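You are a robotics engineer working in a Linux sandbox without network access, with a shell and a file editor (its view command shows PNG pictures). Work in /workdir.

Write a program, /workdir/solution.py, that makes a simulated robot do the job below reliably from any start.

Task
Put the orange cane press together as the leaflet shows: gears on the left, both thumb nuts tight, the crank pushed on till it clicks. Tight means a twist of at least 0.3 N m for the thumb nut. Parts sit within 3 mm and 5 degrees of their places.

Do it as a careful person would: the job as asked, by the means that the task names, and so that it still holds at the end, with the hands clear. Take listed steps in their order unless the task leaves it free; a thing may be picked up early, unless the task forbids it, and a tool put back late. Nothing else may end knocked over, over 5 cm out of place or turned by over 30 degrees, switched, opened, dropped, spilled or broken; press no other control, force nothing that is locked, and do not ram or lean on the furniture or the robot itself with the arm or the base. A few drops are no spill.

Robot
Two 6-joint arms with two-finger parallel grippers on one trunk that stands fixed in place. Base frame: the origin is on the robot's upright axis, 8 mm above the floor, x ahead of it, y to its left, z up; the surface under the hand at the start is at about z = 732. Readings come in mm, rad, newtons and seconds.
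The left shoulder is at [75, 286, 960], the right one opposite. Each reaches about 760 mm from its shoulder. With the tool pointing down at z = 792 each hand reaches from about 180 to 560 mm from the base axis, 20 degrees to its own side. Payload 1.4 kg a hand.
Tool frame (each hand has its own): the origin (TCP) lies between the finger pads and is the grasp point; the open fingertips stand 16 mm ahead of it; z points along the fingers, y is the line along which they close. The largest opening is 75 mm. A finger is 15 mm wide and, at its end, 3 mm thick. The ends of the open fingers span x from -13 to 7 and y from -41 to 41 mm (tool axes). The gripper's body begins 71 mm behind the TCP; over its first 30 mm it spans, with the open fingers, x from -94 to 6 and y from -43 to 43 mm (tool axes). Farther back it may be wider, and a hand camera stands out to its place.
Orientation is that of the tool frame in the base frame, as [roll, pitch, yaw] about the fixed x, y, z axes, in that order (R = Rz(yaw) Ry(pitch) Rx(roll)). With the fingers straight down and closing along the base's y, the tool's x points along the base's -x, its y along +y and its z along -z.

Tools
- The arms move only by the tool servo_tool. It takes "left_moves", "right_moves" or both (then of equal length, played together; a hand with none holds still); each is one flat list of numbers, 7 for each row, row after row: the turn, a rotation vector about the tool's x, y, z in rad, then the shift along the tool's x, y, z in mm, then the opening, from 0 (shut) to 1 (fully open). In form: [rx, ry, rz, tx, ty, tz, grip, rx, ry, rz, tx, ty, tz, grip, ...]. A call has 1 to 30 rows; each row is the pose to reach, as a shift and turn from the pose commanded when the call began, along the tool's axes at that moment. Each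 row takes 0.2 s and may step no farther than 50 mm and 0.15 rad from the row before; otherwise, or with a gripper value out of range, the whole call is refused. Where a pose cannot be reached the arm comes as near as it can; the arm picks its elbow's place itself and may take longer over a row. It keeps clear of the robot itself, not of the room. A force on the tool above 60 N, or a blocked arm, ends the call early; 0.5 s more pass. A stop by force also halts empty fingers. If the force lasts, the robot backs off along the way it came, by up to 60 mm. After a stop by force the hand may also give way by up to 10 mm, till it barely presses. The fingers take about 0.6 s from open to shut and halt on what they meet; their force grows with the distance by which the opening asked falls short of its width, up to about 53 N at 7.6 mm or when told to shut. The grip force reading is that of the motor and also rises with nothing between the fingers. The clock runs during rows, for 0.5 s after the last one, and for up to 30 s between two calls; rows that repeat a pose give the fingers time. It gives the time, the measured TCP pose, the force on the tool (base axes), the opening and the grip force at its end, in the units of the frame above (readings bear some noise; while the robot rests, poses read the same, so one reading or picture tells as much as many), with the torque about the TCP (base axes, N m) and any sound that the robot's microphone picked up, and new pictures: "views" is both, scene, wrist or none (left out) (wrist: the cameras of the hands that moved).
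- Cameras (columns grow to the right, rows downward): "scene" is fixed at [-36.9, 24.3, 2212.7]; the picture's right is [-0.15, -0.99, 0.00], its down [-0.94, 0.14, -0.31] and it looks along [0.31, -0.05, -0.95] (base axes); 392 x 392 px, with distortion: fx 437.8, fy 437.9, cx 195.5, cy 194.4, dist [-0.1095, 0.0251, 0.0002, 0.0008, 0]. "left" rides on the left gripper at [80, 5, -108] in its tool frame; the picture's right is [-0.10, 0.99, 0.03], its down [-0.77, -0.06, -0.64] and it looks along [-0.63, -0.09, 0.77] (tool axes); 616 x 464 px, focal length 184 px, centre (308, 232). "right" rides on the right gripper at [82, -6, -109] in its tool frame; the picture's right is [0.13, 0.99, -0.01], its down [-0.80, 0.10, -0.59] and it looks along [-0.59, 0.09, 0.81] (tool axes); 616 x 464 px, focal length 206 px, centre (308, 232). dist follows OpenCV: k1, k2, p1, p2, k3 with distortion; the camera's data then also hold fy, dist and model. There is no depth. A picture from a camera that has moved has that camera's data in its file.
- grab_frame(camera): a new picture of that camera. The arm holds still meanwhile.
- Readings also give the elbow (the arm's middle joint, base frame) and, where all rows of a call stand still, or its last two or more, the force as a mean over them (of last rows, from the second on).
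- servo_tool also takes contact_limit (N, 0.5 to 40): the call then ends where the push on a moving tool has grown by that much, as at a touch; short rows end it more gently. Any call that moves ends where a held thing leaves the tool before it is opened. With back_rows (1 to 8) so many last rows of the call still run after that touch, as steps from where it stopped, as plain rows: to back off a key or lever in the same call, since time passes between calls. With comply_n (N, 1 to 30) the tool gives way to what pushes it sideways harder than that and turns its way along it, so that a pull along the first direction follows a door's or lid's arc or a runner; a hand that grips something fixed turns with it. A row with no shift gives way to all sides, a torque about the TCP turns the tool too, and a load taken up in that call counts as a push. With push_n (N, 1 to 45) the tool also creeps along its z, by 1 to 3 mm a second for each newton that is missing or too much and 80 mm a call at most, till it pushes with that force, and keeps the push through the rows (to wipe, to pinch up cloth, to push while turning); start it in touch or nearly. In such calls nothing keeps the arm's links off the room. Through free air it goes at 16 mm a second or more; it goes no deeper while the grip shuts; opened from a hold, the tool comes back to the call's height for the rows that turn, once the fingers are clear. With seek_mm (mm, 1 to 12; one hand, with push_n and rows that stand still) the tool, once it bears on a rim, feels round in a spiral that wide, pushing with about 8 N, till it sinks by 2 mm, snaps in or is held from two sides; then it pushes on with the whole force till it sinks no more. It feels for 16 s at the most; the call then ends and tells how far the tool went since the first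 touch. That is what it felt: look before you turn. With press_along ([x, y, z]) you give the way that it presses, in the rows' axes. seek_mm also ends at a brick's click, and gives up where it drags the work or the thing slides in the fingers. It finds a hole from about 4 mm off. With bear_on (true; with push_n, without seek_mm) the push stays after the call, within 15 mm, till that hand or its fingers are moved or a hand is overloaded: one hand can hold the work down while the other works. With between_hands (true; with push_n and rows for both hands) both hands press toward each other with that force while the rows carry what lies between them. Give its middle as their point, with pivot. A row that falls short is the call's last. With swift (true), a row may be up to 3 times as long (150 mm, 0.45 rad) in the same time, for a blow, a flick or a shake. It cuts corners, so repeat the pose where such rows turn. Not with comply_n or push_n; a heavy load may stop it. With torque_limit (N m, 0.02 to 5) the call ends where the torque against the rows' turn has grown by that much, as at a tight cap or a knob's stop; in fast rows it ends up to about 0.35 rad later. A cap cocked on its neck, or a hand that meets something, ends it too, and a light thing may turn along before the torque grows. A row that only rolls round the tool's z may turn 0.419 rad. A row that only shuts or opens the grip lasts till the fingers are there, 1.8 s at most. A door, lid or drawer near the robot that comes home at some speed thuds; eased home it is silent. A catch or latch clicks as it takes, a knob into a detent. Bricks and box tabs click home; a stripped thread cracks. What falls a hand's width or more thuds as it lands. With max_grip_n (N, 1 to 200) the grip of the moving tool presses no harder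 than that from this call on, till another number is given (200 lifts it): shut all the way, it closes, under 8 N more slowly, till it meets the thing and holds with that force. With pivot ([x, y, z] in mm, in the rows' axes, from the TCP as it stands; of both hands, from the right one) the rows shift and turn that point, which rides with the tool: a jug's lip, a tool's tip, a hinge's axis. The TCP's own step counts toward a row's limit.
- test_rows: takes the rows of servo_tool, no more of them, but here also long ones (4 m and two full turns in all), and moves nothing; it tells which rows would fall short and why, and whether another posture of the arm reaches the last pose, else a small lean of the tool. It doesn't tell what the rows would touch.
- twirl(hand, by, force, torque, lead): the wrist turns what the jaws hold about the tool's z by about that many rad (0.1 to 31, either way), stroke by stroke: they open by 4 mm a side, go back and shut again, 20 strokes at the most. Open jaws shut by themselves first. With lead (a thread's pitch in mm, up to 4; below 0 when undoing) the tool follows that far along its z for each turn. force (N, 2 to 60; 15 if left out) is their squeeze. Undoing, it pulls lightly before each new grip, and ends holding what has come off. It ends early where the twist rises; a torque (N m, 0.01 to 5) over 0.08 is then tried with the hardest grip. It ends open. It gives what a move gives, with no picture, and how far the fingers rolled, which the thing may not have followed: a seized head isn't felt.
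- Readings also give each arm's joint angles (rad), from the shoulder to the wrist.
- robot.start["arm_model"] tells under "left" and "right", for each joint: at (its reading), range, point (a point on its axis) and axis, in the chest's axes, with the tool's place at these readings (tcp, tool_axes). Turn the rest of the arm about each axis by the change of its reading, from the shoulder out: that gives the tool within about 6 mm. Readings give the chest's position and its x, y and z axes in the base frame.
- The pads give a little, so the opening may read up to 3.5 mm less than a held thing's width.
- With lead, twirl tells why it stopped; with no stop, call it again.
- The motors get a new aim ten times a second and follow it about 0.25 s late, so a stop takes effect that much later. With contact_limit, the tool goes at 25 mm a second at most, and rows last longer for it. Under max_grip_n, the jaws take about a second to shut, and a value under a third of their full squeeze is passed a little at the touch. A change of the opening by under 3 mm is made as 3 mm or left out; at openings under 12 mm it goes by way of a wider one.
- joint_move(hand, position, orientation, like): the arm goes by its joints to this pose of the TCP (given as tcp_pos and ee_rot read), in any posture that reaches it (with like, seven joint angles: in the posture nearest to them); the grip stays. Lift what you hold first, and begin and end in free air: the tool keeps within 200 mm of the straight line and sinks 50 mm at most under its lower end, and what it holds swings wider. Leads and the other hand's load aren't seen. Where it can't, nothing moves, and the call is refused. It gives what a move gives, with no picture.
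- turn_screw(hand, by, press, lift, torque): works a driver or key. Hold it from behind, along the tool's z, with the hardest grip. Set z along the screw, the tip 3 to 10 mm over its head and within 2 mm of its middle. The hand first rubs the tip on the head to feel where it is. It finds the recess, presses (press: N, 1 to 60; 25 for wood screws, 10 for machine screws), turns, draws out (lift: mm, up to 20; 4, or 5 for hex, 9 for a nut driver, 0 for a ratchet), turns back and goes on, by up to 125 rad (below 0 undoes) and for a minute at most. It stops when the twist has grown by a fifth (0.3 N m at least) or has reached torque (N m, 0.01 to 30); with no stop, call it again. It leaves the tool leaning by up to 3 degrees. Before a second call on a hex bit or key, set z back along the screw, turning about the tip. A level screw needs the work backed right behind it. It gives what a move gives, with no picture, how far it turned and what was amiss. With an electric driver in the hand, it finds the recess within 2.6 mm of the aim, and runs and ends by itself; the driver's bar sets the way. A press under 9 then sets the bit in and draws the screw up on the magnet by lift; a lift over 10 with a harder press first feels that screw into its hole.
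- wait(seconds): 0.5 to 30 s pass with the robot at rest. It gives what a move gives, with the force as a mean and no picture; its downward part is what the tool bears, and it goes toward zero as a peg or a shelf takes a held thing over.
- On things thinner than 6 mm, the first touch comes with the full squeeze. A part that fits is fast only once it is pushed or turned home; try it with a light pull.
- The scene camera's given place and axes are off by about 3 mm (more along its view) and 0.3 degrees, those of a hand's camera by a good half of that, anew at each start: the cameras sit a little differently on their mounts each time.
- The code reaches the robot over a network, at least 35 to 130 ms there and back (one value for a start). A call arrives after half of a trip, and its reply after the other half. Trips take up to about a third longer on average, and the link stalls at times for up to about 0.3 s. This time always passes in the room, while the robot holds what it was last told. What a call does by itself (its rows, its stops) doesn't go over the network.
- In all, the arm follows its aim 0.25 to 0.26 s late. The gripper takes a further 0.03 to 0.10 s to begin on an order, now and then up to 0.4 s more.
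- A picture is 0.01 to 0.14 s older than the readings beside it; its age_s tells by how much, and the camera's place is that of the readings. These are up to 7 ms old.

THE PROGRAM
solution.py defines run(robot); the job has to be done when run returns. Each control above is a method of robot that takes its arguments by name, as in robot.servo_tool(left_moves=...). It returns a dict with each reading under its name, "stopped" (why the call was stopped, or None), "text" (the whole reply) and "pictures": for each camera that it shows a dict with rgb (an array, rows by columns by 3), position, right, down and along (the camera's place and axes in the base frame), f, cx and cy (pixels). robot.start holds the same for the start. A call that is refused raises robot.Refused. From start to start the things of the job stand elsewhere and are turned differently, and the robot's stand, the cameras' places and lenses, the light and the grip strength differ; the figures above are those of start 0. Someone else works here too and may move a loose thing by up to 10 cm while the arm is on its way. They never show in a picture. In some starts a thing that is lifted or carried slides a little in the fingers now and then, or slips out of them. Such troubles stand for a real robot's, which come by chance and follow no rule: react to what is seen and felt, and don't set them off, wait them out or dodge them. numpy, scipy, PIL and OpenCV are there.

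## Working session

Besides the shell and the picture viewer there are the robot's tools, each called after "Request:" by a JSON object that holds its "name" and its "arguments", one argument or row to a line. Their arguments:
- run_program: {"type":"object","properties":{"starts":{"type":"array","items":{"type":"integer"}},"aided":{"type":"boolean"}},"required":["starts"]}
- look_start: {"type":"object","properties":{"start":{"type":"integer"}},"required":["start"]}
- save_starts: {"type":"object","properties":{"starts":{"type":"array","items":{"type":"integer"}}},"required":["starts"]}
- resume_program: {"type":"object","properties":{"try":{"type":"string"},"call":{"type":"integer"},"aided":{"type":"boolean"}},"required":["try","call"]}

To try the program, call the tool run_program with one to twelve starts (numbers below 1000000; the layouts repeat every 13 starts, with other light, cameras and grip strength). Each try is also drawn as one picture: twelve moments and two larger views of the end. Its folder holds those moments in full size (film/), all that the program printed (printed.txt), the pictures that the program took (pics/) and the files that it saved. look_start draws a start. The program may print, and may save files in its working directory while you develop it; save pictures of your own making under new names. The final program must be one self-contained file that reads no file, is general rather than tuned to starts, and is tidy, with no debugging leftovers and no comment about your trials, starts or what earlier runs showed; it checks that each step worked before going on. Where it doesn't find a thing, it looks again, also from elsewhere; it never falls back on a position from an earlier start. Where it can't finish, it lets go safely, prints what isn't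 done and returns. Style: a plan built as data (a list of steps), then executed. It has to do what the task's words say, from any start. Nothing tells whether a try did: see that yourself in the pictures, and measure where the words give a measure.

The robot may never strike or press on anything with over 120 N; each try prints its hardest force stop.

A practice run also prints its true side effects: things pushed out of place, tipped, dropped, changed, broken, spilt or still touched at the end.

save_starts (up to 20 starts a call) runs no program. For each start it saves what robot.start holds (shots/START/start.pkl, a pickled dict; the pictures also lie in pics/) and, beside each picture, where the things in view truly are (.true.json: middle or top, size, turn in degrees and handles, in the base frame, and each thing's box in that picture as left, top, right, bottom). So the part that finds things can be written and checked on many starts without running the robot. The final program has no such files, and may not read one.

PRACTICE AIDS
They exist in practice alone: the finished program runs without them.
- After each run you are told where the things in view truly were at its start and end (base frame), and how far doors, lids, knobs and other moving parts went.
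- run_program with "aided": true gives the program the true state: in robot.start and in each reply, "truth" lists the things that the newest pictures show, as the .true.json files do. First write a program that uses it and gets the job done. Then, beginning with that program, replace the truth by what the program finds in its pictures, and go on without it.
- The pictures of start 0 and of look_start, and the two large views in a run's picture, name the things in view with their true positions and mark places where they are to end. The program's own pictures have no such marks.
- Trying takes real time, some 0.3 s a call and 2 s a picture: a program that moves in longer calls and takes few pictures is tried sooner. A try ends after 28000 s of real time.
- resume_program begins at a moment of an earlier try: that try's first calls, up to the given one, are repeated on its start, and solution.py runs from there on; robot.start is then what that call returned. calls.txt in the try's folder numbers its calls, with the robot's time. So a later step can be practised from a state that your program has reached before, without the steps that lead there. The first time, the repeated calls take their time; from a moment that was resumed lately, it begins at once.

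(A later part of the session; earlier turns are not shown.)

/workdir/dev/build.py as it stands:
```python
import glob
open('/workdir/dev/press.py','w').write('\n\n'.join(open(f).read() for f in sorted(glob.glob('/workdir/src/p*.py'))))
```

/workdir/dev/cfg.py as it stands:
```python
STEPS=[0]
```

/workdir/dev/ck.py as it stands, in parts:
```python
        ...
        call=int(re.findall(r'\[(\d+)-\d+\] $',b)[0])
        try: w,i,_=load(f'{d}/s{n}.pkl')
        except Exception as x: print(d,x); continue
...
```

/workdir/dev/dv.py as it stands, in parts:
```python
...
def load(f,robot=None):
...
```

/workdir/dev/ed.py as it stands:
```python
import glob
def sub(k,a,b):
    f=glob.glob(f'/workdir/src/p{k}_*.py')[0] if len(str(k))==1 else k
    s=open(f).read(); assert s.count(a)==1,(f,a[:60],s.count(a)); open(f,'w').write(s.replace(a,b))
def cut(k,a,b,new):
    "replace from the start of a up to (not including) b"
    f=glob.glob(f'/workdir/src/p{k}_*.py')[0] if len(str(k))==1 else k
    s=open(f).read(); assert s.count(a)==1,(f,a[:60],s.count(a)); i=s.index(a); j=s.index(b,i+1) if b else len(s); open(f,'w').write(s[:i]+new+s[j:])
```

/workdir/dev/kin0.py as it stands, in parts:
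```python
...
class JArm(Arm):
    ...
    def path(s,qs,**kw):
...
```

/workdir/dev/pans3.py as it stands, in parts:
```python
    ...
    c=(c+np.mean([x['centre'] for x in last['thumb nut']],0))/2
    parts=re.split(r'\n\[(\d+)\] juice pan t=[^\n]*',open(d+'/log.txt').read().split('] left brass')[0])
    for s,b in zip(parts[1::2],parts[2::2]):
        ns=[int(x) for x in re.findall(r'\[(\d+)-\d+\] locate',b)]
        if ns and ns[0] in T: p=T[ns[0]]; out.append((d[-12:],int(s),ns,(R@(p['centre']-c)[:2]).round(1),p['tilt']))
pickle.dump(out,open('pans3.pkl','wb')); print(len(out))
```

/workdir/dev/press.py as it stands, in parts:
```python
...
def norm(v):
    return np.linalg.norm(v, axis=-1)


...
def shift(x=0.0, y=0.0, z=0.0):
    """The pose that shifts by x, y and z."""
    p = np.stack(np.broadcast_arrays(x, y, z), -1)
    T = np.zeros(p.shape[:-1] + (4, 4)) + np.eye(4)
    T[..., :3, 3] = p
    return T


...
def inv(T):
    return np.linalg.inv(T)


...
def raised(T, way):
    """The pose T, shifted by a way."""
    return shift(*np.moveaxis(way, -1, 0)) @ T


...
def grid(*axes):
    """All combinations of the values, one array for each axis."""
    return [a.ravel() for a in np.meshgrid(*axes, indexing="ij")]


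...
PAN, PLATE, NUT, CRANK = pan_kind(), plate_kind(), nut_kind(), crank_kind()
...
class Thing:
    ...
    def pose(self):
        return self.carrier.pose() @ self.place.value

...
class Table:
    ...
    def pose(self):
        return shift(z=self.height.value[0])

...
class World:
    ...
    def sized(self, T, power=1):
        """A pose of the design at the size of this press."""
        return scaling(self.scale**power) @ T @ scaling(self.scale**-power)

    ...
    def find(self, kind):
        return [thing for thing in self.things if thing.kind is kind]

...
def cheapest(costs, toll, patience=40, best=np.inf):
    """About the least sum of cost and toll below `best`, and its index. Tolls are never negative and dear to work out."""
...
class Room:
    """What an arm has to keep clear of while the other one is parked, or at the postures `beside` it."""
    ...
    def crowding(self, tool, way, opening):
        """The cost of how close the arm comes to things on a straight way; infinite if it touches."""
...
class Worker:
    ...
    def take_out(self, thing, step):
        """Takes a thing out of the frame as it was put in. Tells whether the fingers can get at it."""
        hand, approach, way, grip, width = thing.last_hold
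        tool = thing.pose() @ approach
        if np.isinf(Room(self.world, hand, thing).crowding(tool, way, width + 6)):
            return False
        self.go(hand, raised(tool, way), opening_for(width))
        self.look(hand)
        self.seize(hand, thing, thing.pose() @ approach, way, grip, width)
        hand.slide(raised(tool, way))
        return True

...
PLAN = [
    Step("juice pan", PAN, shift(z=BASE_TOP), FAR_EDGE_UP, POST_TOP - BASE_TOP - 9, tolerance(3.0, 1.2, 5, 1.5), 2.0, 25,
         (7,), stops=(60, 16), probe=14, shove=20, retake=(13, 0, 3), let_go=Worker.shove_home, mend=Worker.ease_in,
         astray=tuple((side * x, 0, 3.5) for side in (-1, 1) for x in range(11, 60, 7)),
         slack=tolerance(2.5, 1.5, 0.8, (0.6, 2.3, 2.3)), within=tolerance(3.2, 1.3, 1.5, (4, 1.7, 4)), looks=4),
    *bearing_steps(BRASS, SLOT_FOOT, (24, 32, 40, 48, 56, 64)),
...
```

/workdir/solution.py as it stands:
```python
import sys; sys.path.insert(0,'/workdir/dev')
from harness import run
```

```bash
cd /workdir; grep -v "survey" runs/071*/log.txt | sed 's/  */ /g' | cut -c1-150 | tail -32; ls runs/071*/*.pkl
```

```text
 [211] track 75 75 fr 72 moved [ 1.6 0.2 -4.6 -0.4 1.6 0.2] true [ 402. -168.1 734.2] tilt 32.6/35
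 [212-212] weigh 1.00 +-0.31 F[ 1. 0. -3.]
 [215] track 54 73 43 74 fr 55 71 moved [ 0.1 -0.1 -0. 0.4 -0.1 0.2] true [ 402.8 -167.7 734.3] tilt 30.7/33
 [218] track 52 75 70 60 fr 56 72 moved [-0.3 -0.3 0.6 -0.3 0. -0.2] true [ 402.4 -167.2 734.6] tilt 29.7/32
 [218-219] settle 0.7 [-0.1 -0.8 -1.2 -0.5 0.1 -0. ] F[ 1. -0. -1.]
 depth 14.9 [-0.1 -1.3 -0.4]
 [220-221] feel True off [-2. -2.1 -1. -0.4 0.3 -0.2] F[-1. 1. 1.]
 left 58.3
 [223] track 58 70 57 69 fr 55 64 moved [ 0.6 -0. -0.1 0.2 -0.5 -0.1] true [ 402.5 -167.9 734.2] tilt 30.0/32
 [223-224] settle 1.0 [ 0.4 0.7 1.2 0.1 -0.6 0.2] F[-0. 1. -0.]
 [224-225] feel True off [-1.3 -1.4 -0.5 0.5 -0. -0.1] F[0. 1. 1.]
 left 14.9
 [227] track 58 71 61 63 fr 61 68 moved [ 0.5 0.3 -0.1 0.2 -0.6 0.2] true [ 402.1 -167.5 733.6] tilt 30.1/31
 [227-228] settle 0.9 [-0.5 -0.6 -1. 0.3 -0.2 0.6] F[ 0. 0. -1.]
 [228-229] feel True off [ 1. 2.3 0.5 0.4 -0.2 0.2] F[-1. -2. 0.]
 left 7.2
 [229-233] settle 0.8 [ 1. -0. 0.5 0.1 0.1 0.1] F[-0. 1. -0.]
 [234-238] settle 0.8 [-2.3 0.6 -1.4 0.8 0. 0.9] F[ 1. 1. -0.]
 [238-239] settle 0.8 [-0.9 0.1 0.8 0.5 -0.7 1.1] F[0. 0. 1.]
 [239-243] settle 1.9 [-2.8 -0.7 -1.1 0.8 -0.6 1.2] F[ 1. 1. -0.]
[245] juice pan t=599 cpu=97
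 [248] tried 0.68 frame 0.73 moved [ 1.4 -1.1 0.1 0.5 0.5 0.2] true [ 402.5 -167.6 733.9]
 [248-248] locate 0.68
 [252] tried 0.70 frame 0.62 moved [ 1.7 -1. 0.2 -0.4 2.5 -0.3] true [ 401.8 -167.9 733.9]
 [252-252] locate 0.70
 [256] tried 0.72 frame 0.76 moved [ 1.9 -1.4 -0.1 0.3 -0.4 0.2] true [ 402.2 -167.4 734.1]
 [256-256] locate 0.72
 [260] REFRAME 0.54 -> 0.59
 [260] tried 0.62 frame 0.59 moved [-1.2 0.6 0.1 -0. 0.4 -0.3] true [ 405. -169.7 734. ]
 [260-260] locate 0.62
 [245-260] check_seat off [-1.2 0.6 0.1 -0. 0.4 -0.3] truth [404.0, -169.0, 757.0] -94.0 0
END 260 659.7 109 MB 398
runs/071_start514/L.pkl
runs/071_start514/s104.pkl
runs/071_start514/s134.pkl
runs/071_start514/s164.pkl
runs/071_start514/s184.pkl
runs/071_start514/s210.pkl
runs/071_start514/s245.pkl
runs/071_start514/s260.pkl
runs/071_start514/s28.pkl
runs/071_start514/s37.pkl
runs/071_start514/s79.pkl
```

```bash
cd /workdir/dev; cat > to.py <<'E'
from dv import *
import re
seen=set()
for d in sorted(glob.glob('/workdir/runs/0[5-7]*_start*'))[::-1]:
    if not os.path.exists(d+'/log.txt'): continue
    L=open(d+'/log.txt').read()
    for n in re.findall(r'\n\[(\d+)\] juice pan t=[^\n]*\n(?:[^\n]*REFRAME[^\n]*\n)*  \[\d+\] tried',L)[:1]:
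        try: w=load(f'{d}/s{n}.pkl')[0]
        except Exception as e: continue
        W=w.world; t=W.find(PAN)[0]
        if not t.last_hold or len(t.last_hold)!=5: continue
        hand,approach,way,grip,width=t.last_hold; o=[]
        for x,y in ((2,-2.8),(2,2.8),(-2,-2.8),(-2,2.8)):
            t.place.value=W.sized(PLAN[0].seat)@shift(x,y); room=Room(W,hand,t)
            a=room.crowding(t.pose()@approach,way,width+6)
            b=min(room.crowding(t.pose()@approach@shift(s),way,width+6) for s in (0,-3,3,-6,6))
            o.append(f'{a:.1f}/{b:.1f}')
        print(d[14:],int(d.split('start')[1])%13,*o,flush=True)
E
timeout 500 python3 to.py | awk '/inf/{print} END{print NR}'
```

```text
071_start514 7 4.7/4.3 4.7/4.3 inf/inf inf/inf
060_start300 1 inf/1.6 inf/1.6 inf/1.3 5.0/1.7
054_start253 6 1.4/1.3 1.4/1.3 inf/7.2 inf/7.2
053_start251 4 1.9/1.8 1.9/1.8 inf/inf inf/inf
052_start257 10 1.7/1.6 1.7/1.6 inf/inf inf/inf
052_start256 9 1.4/1.2 1.3/1.2 inf/6.2 inf/6.3
052_start255 8 1.5/1.4 1.5/1.5 inf/inf inf/inf
052_start254 7 1.8/1.7 1.8/1.7 inf/inf inf/inf
052_start253 6 1.4/1.3 1.4/1.3 inf/7.2 inf/7.2
052_start251 4 1.8/1.8 1.8/1.8 inf/inf inf/inf
052_start250 3 1.5/1.4 1.5/1.4 inf/inf inf/inf
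27
```

```bash
cd /workdir/dev; python3 - <<'E'
from ed import *
sub(9,'''        """Takes a thing out of the frame as it was put in. Tells whether the fingers can get at it."""
        hand, approach, way, grip, width = thing.last_hold
        tool = thing.pose() @ approach
        if np.isinf(Room(self.world, hand, thing).crowding(tool, way, width + 6)):
            return False
''','''        """Takes a thing out of the frame about as it was put in. Tells whether the fingers can get at it."""
        hand, approach, way, grip, width = thing.last_hold
        room, offsets = Room(self.world, hand, thing), np.stack(grid((0, -4, 4), (0, -4, 4), (0, 3)), -1)
        tools = raised(thing.pose() @ approach, offsets)
        _, choice = cheapest(norm(offsets) / 2, lambda i: room.crowding(tools[i], way, width + 6))
        if choice is None:
            return False
        tool, approach = tools[choice], inv(thing.pose()) @ tools[choice]
''')
sub('/workdir/dev/to.py',"b=min(room.crowding(t.pose()@approach@shift(s),way,width+6) for s in (0,-3,3,-6,6))","O=np.stack(grid((0,-4,4),(0,-4,4),(0,3)),-1); T=raised(t.pose()@approach,O); b,c=cheapest(norm(O)/2,lambda i:room.crowding(T[i],way,width+6))")
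sub('/workdir/dev/to.py',"{b:.1f}'","{b:.1f}{c and O[c]}'")
E
python3 build.py; timeout 500 python3 to.py | sed 's/  */ /g; s/\[0 0 0\]//g'
```

```text
071_start514 7 4.7/3.0[0 0 3] 4.7/3.0[0 0 3] inf/4.0[4 0 3] inf/4.0[4 0 3]
062_start337 12 1.7/1.7 1.6/1.6 1.4/1.4 1.4/1.4
062_start324 12 1.5/1.5 1.5/1.5 3.3/2.7[0 0 3] 2.8/2.7[0 0 3]
062_start311 12 1.6/1.6 1.6/1.6 4.8/2.9[0 0 3] 3.9/2.9[0 0 3]
062_start308 9 2.2/2.2 2.2/2.2 4.4/3.1[0 0 3] 5.4/3.1[0 0 3]
060_start305 6 1.8/1.8 2.0/2.0 1.7/1.7 1.8/1.8
060_start304 5 1.5/1.5 1.5/1.5 1.3/1.3 1.2/1.2
060_start302 3 2.3/2.3 2.3/2.3 2.1/2.1 2.1/2.1
060_start301 2 1.3/1.3 1.3/1.3 2.3/2.3 2.0/2.0
060_start300 1 inf/3.5[4 0 3] inf/3.5[4 0 3] inf/3.4[0 0 3] 5.0/3.1[0 0 3]
055_start253 6 0.9/0.9 0.9/0.9 0.8/0.8 1.0/1.0
055_start251 4 2.4/2.4 2.4/2.4 2.6/2.6 2.8/2.8[0 0 3]
055_start222 1 5.6/3.1[0 0 3] 5.5/3.1[0 0 3] 4.7/3.0[0 0 3] 3.6/2.9[0 0 3]
055_start209 1 6.3/3.3[4 0 3] 5.0/3.0[0 0 3] 6.3/3.5[0 0 3] 6.5/3.6[0 0 3]
055_start167 11 1.2/1.2 1.2/1.2 1.6/1.6 1.6/1.6
055_start158 2 1.6/1.6 1.5/1.5 1.7/1.7 1.5/1.5
054_start253 6 1.4/1.4 1.4/1.4 inf/3.4[4 0 3] inf/3.4[4 0 3]
053_start251 4 1.9/1.9 1.9/1.9 inf/3.4[4 0 3] inf/3.4[4 0 3]
052_start257 10 1.7/1.7 1.7/1.7 inf/3.3[4 0 3] inf/3.3[4 0 3]
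052_start256 9 1.4/1.4 1.3/1.3 inf/3.2[4 0 3] inf/3.2[4 0 3]
052_start255 8 1.5/1.5 1.5/1.5 inf/3.2[4 0 3] inf/3.2[4 0 3]
052_start254 7 1.8/1.8 1.8/1.8 inf/3.3[4 0 3] inf/3.3[4 0 3]
052_start253 6 1.4/1.4 1.4/1.4 inf/3.4[4 0 3] inf/3.4[4 0 3]
052_start252 5 0.8/0.8 0.8/0.8 2.5/2.5 2.6/2.6
052_start251 4 1.8/1.8 1.8/1.8 inf/3.4[4 0 3] inf/3.4[4 0 3]
052_start250 3 1.5/1.5 1.5/1.5 inf/3.2[4 0 3] inf/3.2[4 0 3]
050_start234 0 1.2/1.2 1.2/1.2 1.4/1.4 1.4/1.4
```

```bash
cd /workdir/dev; python3 - <<'E'
from ed import *
sub(9,'cheapest(norm(offsets) / 2,','cheapest(2 * norm(offsets),')
E
python3 build.py; cd ..; grep joint_move runs/070_start516/calls.txt | awk '{printf "%s(%d) ",$1,$2}'; echo; python3 - <<'E'
L=[l.split() for l in open('/workdir/runs/070_start516/calls.txt')]
s=''.join({'servo_tool':'.','grab_frame':'G','joint_move':'J'}[l[3]] for l in L)
for i in range(0,len(s),150): print(i,L[i][1],s[i:i+150])
E
```

```text
1(0) 4(8) 5(9) 7(15) 202(486) 212(518) 213(519) 1121(1926) 1122(1927) 1129(1934) 1130(1935) 1137(1941) 1138(1942) 1353(2320) 1354(2321) 1362(2331) 1363(2332) 1373(2343) 1374(2344) 
0 0.8 J..JJ.JG.G.G.G.G...G.G.G.G...G.......G...GG.GG...GG..GG.....................G....G...G...G.G......G...G...G...G.G.......G...GG.GG.........G..G.....G..
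150 394.9 .GG.GG...........G.G.......G...GG.GG........GG.....JGG...G...JJG.G..........G........G...GG.GG......GG...GG.......G.G........G...GG.GG.............G.G
300 694.5 ......G..G.......G........G...GG.GG..GG.........G.G.........G...GG.GG.....GG..GG..........G..G.......G...GG.GG........G.G.......G.G........G.......G..
450 1006.1 .GG.GG...........G..G.....G.G........G...GG.GG......GG......G.G.......G..GG.GG...GG........GG........GG........GG...........GG........GG........GG....
600 1235.8 .......GG........GG........GG...........GG........GG........GG...........GG........GG........GG...........GG........GG........GG...........GG........G
750 1398.9 G........GG...........GG........GG........GG...........GG........GG........GG...........GG........GG........GG...........GG........GG........GG.......
900 1562.3 ....GG...GG.GG............G.........G.....G.........G.....G...........G.........G.........G........G...........G.......G........G........G........G...
1050 1816.2 ....G...........G.........G.......G...........G...........G.......G...JJ..G...JJ..G...JJ..G...G.....G....GG.GG.............G......G.......G.....G.....
1200 2071.4 ....G.......G.......G.......G.....G...........G.....G.........G.........G........G......G.......G........G...........G......G.........G........G......
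1350 2318.3 ..JJ..G....JJ..G......JJ..G..G.....G...GG.GG....................................
```

View /workdir/runs/070_start516/film.png

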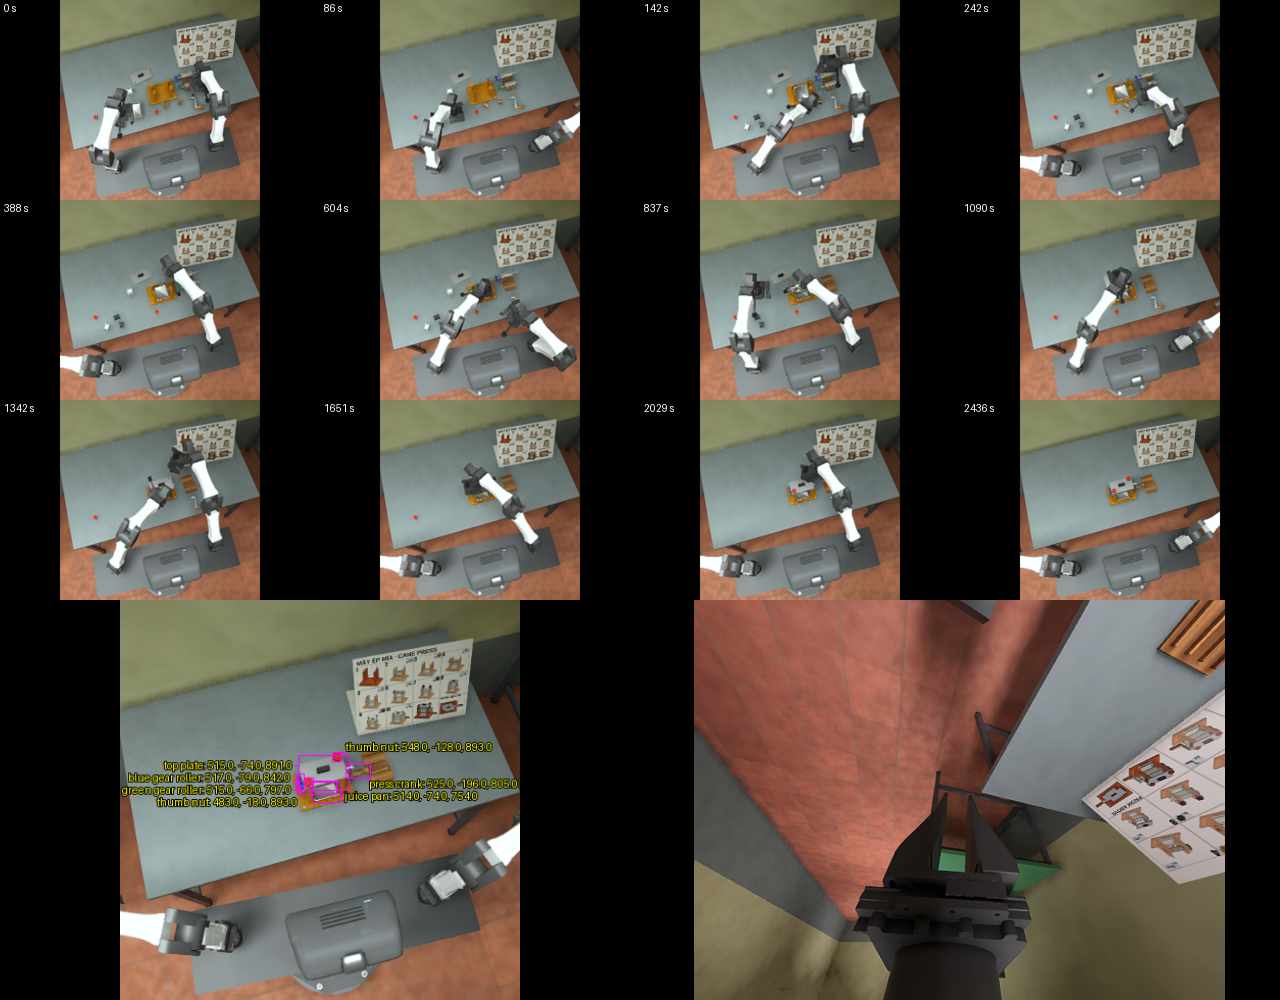

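```bash
cd /workdir; : > dev/cfg.py; python3 dev/build.py; cp dev/press.py solution.py; cp solution.py dev/solution_072.py; cp -r src dev/src_072; diff dev/solution_070.py solution.py
```

```text
2190c2190
<         """Takes a thing out of the frame as it was put in. Tells whether the fingers can get at it."""
---
>         """Takes a thing out of the frame about as it was put in. Tells whether the fingers can get at it."""
2192,2193c2192,2195
<         tool = thing.pose() @ approach
<         if np.isinf(Room(self.world, hand, thing).crowding(tool, way, width + 6)):
---
>         room, offsets = Room(self.world, hand, thing), np.stack(grid((0, -4, 4), (0, -4, 4), (0, 3)), -1)
>         tools = raised(thing.pose() @ approach, offsets)
>         _, choice = cheapest(2 * norm(offsets), lambda i: room.crowding(tools[i], way, width + 6))
>         if choice is None:
2194a2197
>         tool, approach = tools[choice], inv(thing.pose()) @ tools[choice]
```

Request:
{"name": "run_program", "arguments": {
  "starts": [523,524,525,526,527,528,529]
}}

```text
start 523: the program ran to its end; ended at 2421 s after 1355 calls; force stops 0; side effects: none; picture: runs/072_start523/film.png
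truly, at the start (base frame, mm): juice pan middle [394.0, -353.0, 749.0], turned -89.0 degrees; brass bearing middle [683.0, 176.0, 748.0], turned 147.0 degrees; brass bearing middle [315.0, 195.0, 748.0], turned -114.0 degrees; white bearing middle [499.0, 360.0, 760.0], turned 79.0 degrees; white bearing middle [393.0, 287.0, 760.0], turned -175.0 degrees; black bearing middle [621.0, 315.0, 754.0], turned -108.0 degrees; black bearing middle [400.0, 215.0, 754.0], turned -39.0 degrees; green gear roller middle [542.0, -333.0, 770.0], turned -68.0 degrees; blue gear roller middle [596.0, -289.0, 770.0], turned -52.0 degrees; top plate middle [524.0, 78.0, 752.0], turned -25.0 degrees; thumb nut middle [342.0, -91.0, 745.0], turned 83.0 degrees; thumb nut middle [384.0, -185.0, 745.0], turned 97.0 degrees; press crank middle [331.0, 56.0, 749.0], turned 37.0 degrees; roller rest middle [569.0, -311.0, 745.0], turned -39.0 degrees; press leaflet middle [840.0, -264.0, 870.0], turned -89.0 degrees
truly, at the end (base frame, mm): juice pan middle [467.0, -94.0, 760.0], turned -85.0 degrees; brass bearing middle [470.0, -150.0, 793.0], turned 93.0 degrees; white bearing middle [470.0, -151.0, 826.0], turned -87.0 degrees; black bearing middle [470.0, -151.0, 866.0], turned 93.0 degrees; green gear roller middle [467.0, -89.0, 803.0], turned -177.0 degrees; blue gear roller middle [466.0, -99.0, 849.0], turned 3.0 degrees; top plate middle [465.0, -94.0, 898.0], turned -87.0 degrees; thumb nut middle [498.0, -149.0, 900.0], turned 114.0 degrees; thumb nut middle [435.0, -38.0, 900.0], turned 135.0 degrees; press crank middle [474.0, -216.0, 811.0], turned 4.0 degrees
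left brass bearing: the brass bearing did not go in
left brass bearing: the brass bearing did not go in
left brass bearing: the brass bearing did not go in
right brass bearing: there is no place to put the brass bearing
right brass bearing: there is no place to put the brass bearing
right brass bearing: there is no place to put the brass bearing
right brass bearing: the fingers missed the brass bearing
right brass bearing: the brass bearing is not where it was
left white bearing: the white bearing did not find its way in
The press is put together.

start 524: the program ran to its end; ended at 1584 s after 792 calls; force stops 0; side effects: none; picture: runs/072_start524/film.png
truly, at the start (base frame, mm): juice pan middle [250.0, 247.0, 751.0], turned -103.0 degrees; brass bearing middle [562.0, 362.0, 750.0], turned -164.0 degrees; brass bearing middle [245.0, -30.0, 750.0], turned 150.0 degrees; white bearing middle [459.0, 44.0, 762.0], turned -64.0 degrees; white bearing middle [475.0, 311.0, 762.0], turned 11.0 degrees; black bearing middle [370.0, 389.0, 756.0], turned -112.0 degrees; black bearing middle [437.0, 242.0, 756.0], turned -43.0 degrees; green gear roller middle [361.0, -184.0, 771.0], turned -90.0 degrees; blue gear roller middle [432.0, -172.0, 771.0], turned -104.0 degrees; top plate middle [588.0, 159.0, 754.0], turned -86.0 degrees; thumb nut middle [233.0, 161.0, 748.0], turned -133.0 degrees; thumb nut middle [215.0, 37.0, 748.0], turned -88.0 degrees; press crank middle [226.0, -142.0, 751.0], turned -178.0 degrees; roller rest middle [396.0, -178.0, 749.0], turned -70.0 degrees; press leaflet middle [684.0, -200.0, 873.0], turned -85.0 degrees
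truly, at the end (base frame, mm): juice pan middle [355.0, 58.0, 762.0], turned 87.0 degrees; brass bearing middle [353.0, 4.0, 793.0], turned -91.0 degrees; brass bearing middle [355.0, 114.0, 793.0], turned 89.0 degrees; white bearing middle [355.0, 113.0, 826.0], turned 89.0 degrees; white bearing middle [353.0, 4.0, 826.0], turned 89.0 degrees; black bearing middle [353.0, 4.0, 863.0], turned -91.0 degrees; black bearing middle [355.0, 113.0, 863.0], turned -91.0 degrees; green gear roller middle [355.0, 66.0, 804.0], turned 179.0 degrees; blue gear roller middle [353.0, 52.0, 847.0], turned -1.0 degrees; top plate middle [355.0, 60.0, 894.0], turned -91.0 degrees; thumb nut middle [380.0, 4.0, 895.0], turned -141.0 degrees; thumb nut middle [328.0, 114.0, 895.0], turned 172.0 degrees; press crank middle [348.0, -59.0, 811.0], turned 179.0 degrees
right brass bearing: the fingers missed the brass bearing
right brass bearing: the brass bearing is not where it was
The press is put together.

start 525: the program ran to its end; ended at 1834 s after 893 calls; force stops 0; side effects: none; picture: runs/072_start525/film.png
truly, at the start (base frame, mm): juice pan middle [380.0, 173.0, 756.0], turned 179.0 degrees; brass bearing middle [378.0, 307.0, 755.0], turned -67.0 degrees; brass bearing middle [283.0, 176.0, 755.0], turned 161.0 degrees; white bearing middle [367.0, 365.0, 768.0], turned 174.0 degrees; white bearing middle [711.0, 255.0, 768.0], turned -74.0 degrees; black bearing middle [478.0, 282.0, 761.0], turned 88.0 degrees; black bearing middle [297.0, 262.0, 761.0], turned 5.0 degrees; green gear roller middle [558.0, -261.0, 779.0], turned -43.0 degrees; blue gear roller middle [619.0, -219.0, 779.0], turned -48.0 degrees; top plate middle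 [636.0, 133.0, 759.0], turned 65.0 degrees; thumb nut middle [353.0, 18.0, 753.0], turned 94.0 degrees; thumb nut middle [315.0, -142.0, 753.0], turned -105.0 degrees; press crank middle [370.0, -266.0, 756.0], turned 170.0 degrees; roller rest middle [588.0, -240.0, 753.0], turned -44.0 degrees; press leaflet middle [831.0, -233.0, 876.0], turned -79.0 degrees
truly, at the end (base frame, mm): juice pan middle [482.0, -39.0, 769.0], turned 91.0 degrees; brass bearing middle [482.0, -99.0, 803.0], turned -89.0 degrees; brass bearing middle [480.0, 22.0, 803.0], turned -89.0 degrees; white bearing middle [482.0, -100.0, 839.0], turned 91.0 degrees; white bearing middle [479.0, 22.0, 839.0], turned -89.0 degrees; black bearing middle [479.0, 21.0, 880.0], turned 91.0 degrees; green gear roller middle [480.0, -30.0, 814.0], turned -179.0 degrees; blue gear roller middle [480.0, -48.0, 862.0], turned 1.0 degrees; top plate middle [481.0, -39.0, 914.0], turned 91.0 degrees; thumb nut middle [449.0, 21.0, 916.0], turned -151.0 degrees; thumb nut middle [512.0, -99.0, 916.0], turned -49.0 degrees; press crank middle [482.0, -172.0, 823.0], turned 179.0 degrees
juice pan: the juice pan did not sit right
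The press is put together.

start 526: the program ran to its end; ended at 2010 s after 1030 calls; force stops 0; side effects: none; picture: runs/072_start526/film.png
truly, at the start (base frame, mm): juice pan middle [328.0, -7.0, 761.0], turned 1.0 degrees; brass bearing middle [438.0, -123.0, 760.0], turned 162.0 degrees; brass bearing middle [215.0, 49.0, 760.0], turned 63.0 degrees; white bearing middle [459.0, 190.0, 773.0], turned -150.0 degrees; white bearing middle [535.0, 99.0, 773.0], turned -27.0 degrees; black bearing middle [483.0, -219.0, 766.0], turned 139.0 degrees; black bearing middle [386.0, 227.0, 766.0], turned -26.0 degrees; green gear roller middle [672.0, -203.0, 784.0], turned -48.0 degrees; blue gear roller middle [733.0, -167.0, 784.0], turned -50.0 degrees; top plate middle [607.0, 241.0, 764.0], turned 101.0 degrees; thumb nut middle [237.0, 156.0, 758.0], turned -132.0 degrees; thumb nut middle [345.0, 326.0, 758.0], turned 88.0 degrees; press crank middle [579.0, -331.0, 761.0], turned -119.0 degrees; roller rest middle [702.0, -185.0, 758.0], turned -49.0 degrees
truly, at the end (base frame, mm): juice pan middle [513.0, -37.0, 774.0], turned 134.0 degrees; brass bearing middle [472.0, 7.0, 807.0], turned 132.0 degrees; brass bearing middle [553.0, -81.0, 807.0], turned -47.0 degrees; white bearing middle [553.0, -81.0, 843.0], turned 132.0 degrees; white bearing middle [472.0, 7.0, 843.0], turned -48.0 degrees; black bearing middle [472.0, 7.0, 884.0], turned 132.0 degrees; black bearing middle [552.0, -81.0, 884.0], turned -47.0 degrees; green gear roller middle [508.0, -32.0, 819.0], turned -138.0 degrees; blue gear roller middle [517.0, -42.0, 866.0], turned 42.0 degrees; top plate middle [513.0, -38.0, 918.0], turned 132.0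 degrees; thumb nut middle [450.0, -13.0, 919.0], turned 12.0 degrees; thumb nut middle [574.0, -61.0, 919.0], turned -13.0 degrees; press crank middle [599.0, -133.0, 827.0], turned -141.0 degrees
juice pan: the juice pan did not sit right
The press is put together.

start 527: the program ran to its end; ended at 1824 s after 913 calls; force stops 1, the hardest at 60 N; side effects: none; picture: runs/072_start527/film.png
truly, at the start (base frame, mm): juice pan middle [386.0, 97.0, 745.0], turned -14.0 degrees; brass bearing middle [310.0, -176.0, 745.0], turned 24.0 degrees; brass bearing middle [455.0, 50.0, 745.0], turned 164.0 degrees; white bearing middle [281.0, 274.0, 756.0], turned -137.0 degrees; white bearing middle [309.0, -282.0, 756.0], turned 104.0 degrees; black bearing middle [521.0, 228.0, 750.0], turned 9.0 degrees; black bearing middle [375.0, 289.0, 750.0], turned -45.0 degrees; green gear roller middle [457.0, -378.0, 768.0], turned 23.0 degrees; blue gear roller middle [523.0, -362.0, 768.0], turned 24.0 degrees; top plate middle [558.0, -79.0, 748.0], turned -85.0 degrees; thumb nut middle [358.0, -18.0, 742.0], turned 153.0 degrees; thumb nut middle [272.0, -123.0, 742.0], turned -135.0 degrees; press crank middle [320.0, -399.0, 745.0], turned 171.0 degrees; roller rest middle [490.0, -370.0, 744.0], turned -65.0 degrees
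truly, at the end (base frame, mm): juice pan middle [404.0, -168.0, 757.0], turned -94.0 degrees; brass bearing middle [406.0, -113.0, 787.0], turned -94.0 degrees; brass bearing middle [398.0, -221.0, 787.0], turned 86.0 degrees; white bearing middle [398.0, -222.0, 819.0], turned -94.0 degrees; white bearing middle [406.0, -113.0, 819.0], turned 86.0 degrees; black bearing middle [406.0, -113.0, 857.0], turned 86.0 degrees; green gear roller middle [403.0, -160.0, 797.0], turned 176.0 degrees; blue gear roller middle [402.0, -173.0, 841.0], turned -4.0 degrees; top plate middle [403.0, -166.0, 887.0], turned -94.0 degrees; thumb nut middle [425.0, -223.0, 889.0], turned 1.0 degrees; thumb nut middle [379.0, -111.0, 889.0], turned 137.0 degrees; press crank middle [394.0, -284.0, 805.0], turned 5.0 degrees
juice pan: the juice pan did not sit right
right thumb nut: the thumb nut did not find its way in
right thumb nut: the right arm stopped short: stopped in row 12 (right hand): the force on the tool passed its limit at 60 N (the readings are from after the stop); the commanded pose is now the measured one
The press is put together.

start 528: the program ran to its end; ended at 1682 s after 792 calls; force stops 0; side effects: none; picture: runs/072_start528/film.png
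truly, at the start (base frame, mm): juice pan middle [278.0, 196.0, 745.0], turned -96.0 degrees; brass bearing middle [316.0, 488.0, 744.0], turned -47.0 degrees; brass bearing middle [462.0, 275.0, 744.0], turned -85.0 degrees; white bearing middle [387.0, 391.0, 756.0], turned -156.0 degrees; white bearing middle [427.0, 116.0, 756.0], turned -81.0 degrees; black bearing middle [315.0, 40.0, 750.0], turned 46.0 degrees; black bearing middle [481.0, 147.0, 750.0], turned -150.0 degrees; green gear roller middle [474.0, -254.0, 766.0], turned -71.0 degrees; blue gear roller middle [546.0, -240.0, 766.0], turned -68.0 degrees; top plate middle [647.0, 164.0, 748.0], turned -32.0 degrees; thumb nut middle [245.0, 92.0, 742.0], turned -104.0 degrees; thumb nut middle [302.0, -65.0, 742.0], turned -159.0 degrees; press crank middle [281.0, -199.0, 745.0], turned 175.0 degrees; roller rest middle [510.0, -247.0, 742.0], turned -68.0 degrees; press leaflet middle [749.0, -223.0, 866.0], turned -98.0 degrees
truly, at the end (base frame, mm): juice pan middle [422.0, -10.0, 757.0], turned 89.0 degrees; brass bearing middle [419.0, -66.0, 789.0], turned -91.0 degrees; white bearing middle [420.0, -67.0, 822.0], turned -90.0 degrees; black bearing middle [420.0, -67.0, 861.0], turned -91.0 degrees; green gear roller middle [421.0, -3.0, 799.0], turned 179.0 degrees; blue gear roller middle [420.0, -16.0, 845.0], turned -1.0 degrees; top plate middle [421.0, -10.0, 894.0], turned -91.0 degrees; thumb nut middle [448.0, -67.0, 895.0], turned 166.0 degrees; thumb nut middle [392.0, 47.0, 895.0], turned -48.0 degrees; press crank middle [419.0, -133.0, 807.0], turned 178.0 degrees
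juice pan: the juice pan did not sit right
The press is put together.

start 529: the program ran to its end; ended at 2015 s after 1044 calls; force stops 0; side effects: none; picture: runs/072_start529/film.png
truly, at the start (base frame, mm): juice pan middle [426.0, 136.0, 742.0], turned -93.0 degrees; brass bearing middle [416.0, -86.0, 741.0], turned 40.0 degrees; brass bearing middle [420.0, -186.0, 741.0], turned 77.0 degrees; white bearing middle [347.0, 337.0, 753.0], turned -119.0 degrees; white bearing middle [565.0, 143.0, 753.0], turned -179.0 degrees; black bearing middle [405.0, 265.0, 747.0], turned -167.0 degrees; black bearing middle [346.0, 240.0, 747.0], turned 87.0 degrees; green gear roller middle [525.0, -278.0, 763.0], turned -87.0 degrees; blue gear roller middle [599.0, -283.0, 763.0], turned -84.0 degrees; top plate middle [676.0, 46.0, 745.0], turned 104.0 degrees; thumb nut middle [385.0, -12.0, 739.0], turned 175.0 degrees; thumb nut middle [437.0, 410.0, 739.0], turned -91.0 degrees; press crank middle [392.0, -310.0, 742.0], turned 172.0 degrees
truly, at the end (base frame, mm): juice pan middle [518.0, -73.0, 754.0], turned -86.0 degrees; brass bearing middle [512.0, -16.0, 786.0], turned 94.0 degrees; brass bearing middle [519.0, -130.0, 786.0], turned 94.0 degrees; white bearing middle [520.0, -130.0, 820.0], turned -86.0 degrees; white bearing middle [512.0, -16.0, 820.0], turned -86.0 degrees; black bearing middle [512.0, -16.0, 859.0], turned -86.0 degrees; black bearing middle [520.0, -130.0, 859.0], turned 94.0 degrees; green gear roller middle [515.0, -67.0, 797.0], turned -176.0 degrees; blue gear roller middle [516.0, -80.0, 842.0], turned 4.0 degrees; top plate middle [515.0, -72.0, 891.0], turned 94.0 degrees; thumb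 nut middle [483.0, -18.0, 893.0], turned -68.0 degrees; thumb nut middle [548.0, -128.0, 893.0], turned -58.0 degrees; press crank middle [525.0, -197.0, 805.0], turned 7.0 degrees
right black bearing: the black bearing is not where it was
left thumb nut: the nut did not go down tight
left thumb nut: the nut did not go down tight
The press is put together.
```

```bash
cd /workdir && cmp solution.py dev/solution_072.py && echo same && wc -l solution.py
```

```text
same
2436 solution.py
```

Request:
{"name": "run_program", "arguments": {
  "starts": [530,531,532,533,534,535]
}}

```text
start 530: the program ran to its end; ended at 2915 s after 1631 calls; force stops 0; side effects: none; picture: runs/073_start530/film.png
truly, at the start (base frame, mm): juice pan middle [362.0, 50.0, 760.0], turned -130.0 degrees; brass bearing middle [346.0, -97.0, 759.0], turned -71.0 degrees; brass bearing middle [450.0, -324.0, 759.0], turned -16.0 degrees; white bearing middle [479.0, 38.0, 771.0], turned -81.0 degrees; white bearing middle [529.0, 335.0, 771.0], turned 131.0 degrees; black bearing middle [331.0, 247.0, 765.0], turned 82.0 degrees; black bearing middle [428.0, 323.0, 765.0], turned 17.0 degrees; green gear roller middle [561.0, -361.0, 783.0], turned -111.0 degrees; blue gear roller middle [627.0, -389.0, 783.0], turned -102.0 degrees; top plate middle [421.0, -423.0, 763.0], turned 15.0 degrees; thumb nut middle [571.0, 39.0, 757.0], turned -25.0 degrees; thumb nut middle [381.0, 170.0, 757.0], turned -74.0 degrees; press crank middle [651.0, 202.0, 760.0], turned 1.0 degrees; roller rest middle [594.0, -375.0, 759.0], turned -101.0 degrees; press leaflet middle [789.0, -262.0, 882.0], turned -85.0 degrees
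truly, at the end (base frame, mm): juice pan middle [503.0, -142.0, 772.0], turned -84.0 degrees; brass bearing middle [495.0, -85.0, 803.0], turned -83.0 degrees; brass bearing middle [507.0, -194.0, 803.0], turned -83.0 degrees; white bearing middle [494.0, -85.0, 835.0], turned 97.0 degrees; white bearing middle [507.0, -195.0, 835.0], turned 97.0 degrees; black bearing middle [494.0, -85.0, 874.0], turned 97.0 degrees; green gear roller middle [500.0, -134.0, 813.0], turned -174.0 degrees; blue gear roller middle [501.0, -148.0, 857.0], turned 7.0 degrees; top plate middle [502.0, -140.0, 905.0], turned 96.0 degrees; thumb nut middle [467.0, -89.0, 906.0], turned 56.0 degrees; thumb nut middle [534.0, -192.0, 906.0], turned -66.0 degrees; press crank middle [514.0, -260.0, 821.0], turned -178.0 degrees
juice pan: the juice pan did not sit right
left white bearing: the right arm stopped short: stopped in row 7 (right hand): the held thing left the tool; the commanded pose is now the measured one
left white bearing: the white bearing did not find its way in
left white bearing: the white bearing did not find its way in
left white bearing: the white bearing did not find its way in
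left white bearing: the white bearing did not find its way in
left white bearing: the white bearing did not find its way in
Not done: black bearing

start 531: the program ran to its end; ended at 1696 s after 828 calls; force stops 0; side effects: none; picture: runs/073_start531/film.png
truly, at the start (base frame, mm): juice pan middle [393.0, 209.0, 756.0], turned 131.0 degrees; brass bearing middle [387.0, -149.0, 755.0], turned 133.0 degrees; brass bearing middle [341.0, -75.0, 755.0], turned -46.0 degrees; white bearing middle [311.0, 384.0, 768.0], turned -151.0 degrees; white bearing middle [496.0, 243.0, 768.0], turned -91.0 degrees; black bearing middle [324.0, 108.0, 761.0], turned 124.0 degrees; black bearing middle [327.0, 320.0, 761.0], turned -104.0 degrees; green gear roller middle [525.0, -228.0, 777.0], turned -89.0 degrees; blue gear roller middle [601.0, -201.0, 777.0], turned -142.0 degrees; top plate middle [648.0, 114.0, 759.0], turned -113.0 degrees; thumb nut middle [605.0, 341.0, 753.0], turned 28.0 degrees; thumb nut middle [316.0, -24.0, 753.0], turned -99.0 degrees; press crank middle [376.0, -234.0, 756.0], turned 173.0 degrees; roller rest middle [561.0, -211.0, 753.0], turned -55.0 degrees; press leaflet middle [843.0, -285.0, 877.0], turned -81.0 degrees
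truly, at the end (base frame, mm): juice pan middle [473.0, -21.0, 769.0], turned 95.0 degrees; brass bearing middle [480.0, -80.0, 802.0], turned 97.0 degrees; white bearing middle [480.0, -80.0, 837.0], turned 97.0 degrees; black bearing middle [480.0, -80.0, 878.0], turned 97.0 degrees; green gear roller middle [472.0, -15.0, 813.0], turned -173.0 degrees; blue gear roller middle [474.0, -27.0, 861.0], turned 7.0 degrees; top plate middle [473.0, -21.0, 912.0], turned -83.0 degrees; thumb nut middle [509.0, -76.0, 914.0], turned -47.0 degrees; thumb nut middle [436.0, 35.0, 914.0], turned 82.0 degrees; press crank middle [488.0, -148.0, 822.0], turned -173.0 degrees
left brass bearing: the right arm stopped short: stopped in row 17 (right hand): the held thing left the tool; the commanded pose is now the measured one
The press is put together.

start 532: the program ran to its end; ended at 2080 s after 1034 calls; force stops 0; side effects: none; picture: runs/073_start532/film.png
truly, at the start (base frame, mm): juice pan middle [290.0, -346.0, 743.0], turned 78.0 degrees; brass bearing middle [306.0, -183.0, 742.0], turned 15.0 degrees; brass bearing middle [491.0, 55.0, 742.0], turned 93.0 degrees; white bearing middle [314.0, 219.0, 754.0], turned -26.0 degrees; white bearing middle [540.0, -80.0, 754.0], turned 25.0 degrees; black bearing middle [448.0, 204.0, 748.0], turned 130.0 degrees; black bearing middle [393.0, 249.0, 748.0], turned 15.0 degrees; green gear roller middle [530.0, -293.0, 764.0], turned -93.0 degrees; blue gear roller middle [600.0, -310.0, 764.0], turned -97.0 degrees; top plate middle [709.0, -6.0, 746.0], turned 166.0 degrees; thumb nut middle [320.0, -47.0, 739.0], turned -32.0 degrees; thumb nut middle [534.0, 302.0, 739.0],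 turned 135.0 degrees; press crank middle [351.0, 99.0, 743.0], turned -165.0 degrees
truly, at the end (base frame, mm): juice pan middle [439.0, -99.0, 755.0], turned -92.0 degrees; brass bearing middle [441.0, -40.0, 789.0], turned -94.0 degrees; brass bearing middle [434.0, -160.0, 789.0], turned 87.0 degrees; white bearing middle [434.0, -160.0, 824.0], turned -93.0 degrees; white bearing middle [441.0, -41.0, 824.0], turned -93.0 degrees; black bearing middle [441.0, -41.0, 865.0], turned 87.0 degrees; green gear roller middle [437.0, -93.0, 800.0], turned 177.0 degrees; blue gear roller middle [437.0, -107.0, 847.0], turned -3.0 degrees; top plate middle [438.0, -101.0, 899.0], turned 87.0 degrees; thumb nut middle [411.0, -39.0, 900.0], turned 169.0 degrees; thumb nut middle [464.0, -161.0, 900.0], turned -73.0 degrees; press crank middle [431.0, -229.0, 808.0], turned -3.0 degrees
left white bearing: the fingers missed the white bearing
left white bearing: the white bearing is not where it was
left white bearing: the right arm stopped short: stopped in row 23 (right hand): the held thing left the tool; the commanded pose is now the measured one
top plate: the left arm stopped short: stopped in row 9 (left hand): the held thing left the tool; the commanded pose is now the measured one
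left thumb nut: the thumb nut did not find its way in
The press is put together.

start 533: the program ran to its end; ended at 1737 s after 862 calls; force stops 0; side effects: none; picture: runs/073_start533/film.png
truly, at the start (base frame, mm): juice pan middle [320.0, -429.0, 743.0], turned 139.0 degrees; brass bearing middle [380.0, 180.0, 742.0], turned 132.0 degrees; brass bearing middle [427.0, 296.0, 742.0], turned -20.0 degrees; white bearing middle [366.0, 323.0, 754.0], turned -145.0 degrees; white bearing middle [362.0, -39.0, 754.0], turned 85.0 degrees; black bearing middle [561.0, 227.0, 748.0], turned 171.0 degrees; black bearing middle [480.0, -15.0, 748.0], turned 160.0 degrees; green gear roller middle [488.0, -415.0, 764.0], turned -178.0 degrees; blue gear roller middle [561.0, -435.0, 764.0], turned 180.0 degrees; top plate middle [637.0, -24.0, 746.0], turned 148.0 degrees; thumb nut middle [347.0, -132.0, 740.0], turned -89.0 degrees; thumb nut middle [291.0, -102.0, 740.0], turned 36.0 degrees; press crank middle [333.0, 48.0, 743.0], turned 126.0 degrees
truly, at the end (base frame, mm): juice pan middle [458.0, -154.0, 755.0], turned -92.0 degrees; brass bearing middle [455.0, -210.0, 787.0], turned 88.0 degrees; white bearing middle [455.0, -209.0, 819.0], turned -92.0 degrees; black bearing middle [455.0, -210.0, 858.0], turned -92.0 degrees; green gear roller middle [457.0, -149.0, 797.0], turned 178.0 degrees; blue gear roller middle [456.0, -161.0, 841.0], turned -2.0 degrees; top plate middle [456.0, -153.0, 890.0], turned 88.0 degrees; thumb nut middle [430.0, -98.0, 891.0], turned 19.0 degrees; thumb nut middle [482.0, -211.0, 891.0], turned -137.0 degrees; press crank middle [452.0, -275.0, 805.0], turned 134.0 degrees
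juice pan: the juice pan did not sit right
right thumb nut: the nut did not go down tight
The press is put together.

start 534: the program ran to its end; ended at 1854 s after 891 calls; force stops 0; side effects: none; picture: runs/073_start534/film.png
truly, at the start (base frame, mm): juice pan middle [687.0, -39.0, 761.0], turned 59.0 degrees; brass bearing middle [438.0, -263.0, 760.0], turned 131.0 degrees; brass bearing middle [354.0, -107.0, 760.0], turned 117.0 degrees; white bearing middle [315.0, -192.0, 772.0], turned -103.0 degrees; white bearing middle [444.0, 3.0, 772.0], turned 156.0 degrees; black bearing middle [418.0, 110.0, 766.0], turned 58.0 degrees; black bearing middle [520.0, 134.0, 766.0], turned 23.0 degrees; green gear roller middle [510.0, -335.0, 783.0], turned -98.0 degrees; blue gear roller middle [585.0, -341.0, 783.0], turned -116.0 degrees; top plate middle [377.0, -363.0, 764.0], turned -143.0 degrees; thumb nut middle [426.0, 183.0, 758.0], turned 3.0 degrees; thumb nut middle [585.0, 121.0, 758.0], turned 59.0 degrees; press crank middle [326.0, 65.0, 761.0], turned 160.0 degrees; roller rest middle [547.0, -338.0, 759.0], turned -84.0 degrees; press leaflet middle [838.0, -381.0, 882.0], turned -70.0 degrees
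truly, at the end (base frame, mm): juice pan middle [476.0, -134.0, 772.0], turned 94.0 degrees; brass bearing middle [479.0, -191.0, 804.0], turned 94.0 degrees; white bearing middle [479.0, -191.0, 837.0], turned -86.0 degrees; white bearing middle [471.0, -80.0, 837.0], turned 94.0 degrees; black bearing middle [471.0, -80.0, 875.0], turned -86.0 degrees; black bearing middle [478.0, -191.0, 875.0], turned -86.0 degrees; green gear roller middle [474.0, -128.0, 814.0], turned -176.0 degrees; blue gear roller middle [475.0, -143.0, 859.0], turned 4.0 degrees; top plate middle [474.0, -137.0, 907.0], turned 94.0 degrees; thumb nut middle [506.0, -190.0, 908.0], turned 123.0 degrees; thumb nut middle [443.0, -83.0, 908.0], turned -180.0 degrees; press crank middle [483.0, -257.0, 822.0], turned -177.0 degrees
juice pan: the juice pan did not sit right
The press is put together.

start 535: the program ran to its end; ended at 2218 s after 1102 calls; force stops 0; side effects: none; picture: runs/073_start535/film.png
truly, at the start (base frame, mm): juice pan middle [382.0, -407.0, 744.0], turned -108.0 degrees; brass bearing middle [415.0, -296.0, 743.0], turned 163.0 degrees; brass bearing middle [495.0, 137.0, 743.0], turned 4.0 degrees; white bearing middle [373.0, 272.0, 756.0], turned -101.0 degrees; white bearing middle [528.0, 73.0, 756.0], turned -174.0 degrees; black bearing middle [348.0, -70.0, 749.0], turned -141.0 degrees; black bearing middle [564.0, 244.0, 749.0], turned 117.0 degrees; green gear roller middle [534.0, -355.0, 765.0], turned -161.0 degrees; blue gear roller middle [605.0, -374.0, 765.0], turned -160.0 degrees; top plate middle [672.0, -68.0, 747.0], turned 17.0 degrees; thumb nut middle [403.0, -140.0, 741.0], turned 49.0 degrees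; thumb nut middle [392.0, 197.0, 741.0], turned -55.0 degrees; press crank middle [383.0, 66.0, 744.0], turned 33.0 degrees; roller rest middle [569.0, -364.0, 740.0], turned -95.0 degrees
truly, at the end (base frame, mm): juice pan middle [498.0, -150.0, 757.0], turned -95.0 degrees; brass bearing middle [490.0, -210.0, 791.0], turned 84.0 degrees; white bearing middle [490.0, -211.0, 826.0], turned -96.0 degrees; black bearing middle [490.0, -211.0, 867.0], turned 84.0 degrees; green gear roller middle [498.0, -143.0, 802.0], turned 174.0 degrees; blue gear roller middle [495.0, -156.0, 850.0], turned -6.0 degrees; top plate middle [497.0, -150.0, 901.0], turned -96.0 degrees; thumb nut middle [472.0, -88.0, 903.0], turned -14.0 degrees; thumb nut middle [519.0, -214.0, 903.0], turned 153.0 degrees; press crank middle [482.0, -278.0, 810.0], turned -4.0 degrees
juice pan: the juice pan did not sit right
green gear roller: the green gear roller did not go in
green gear roller: the green gear roller is gone
green gear roller: the green gear roller did not go in
blue gear roller: the blue gear roller did not go in
The press is put together.
```

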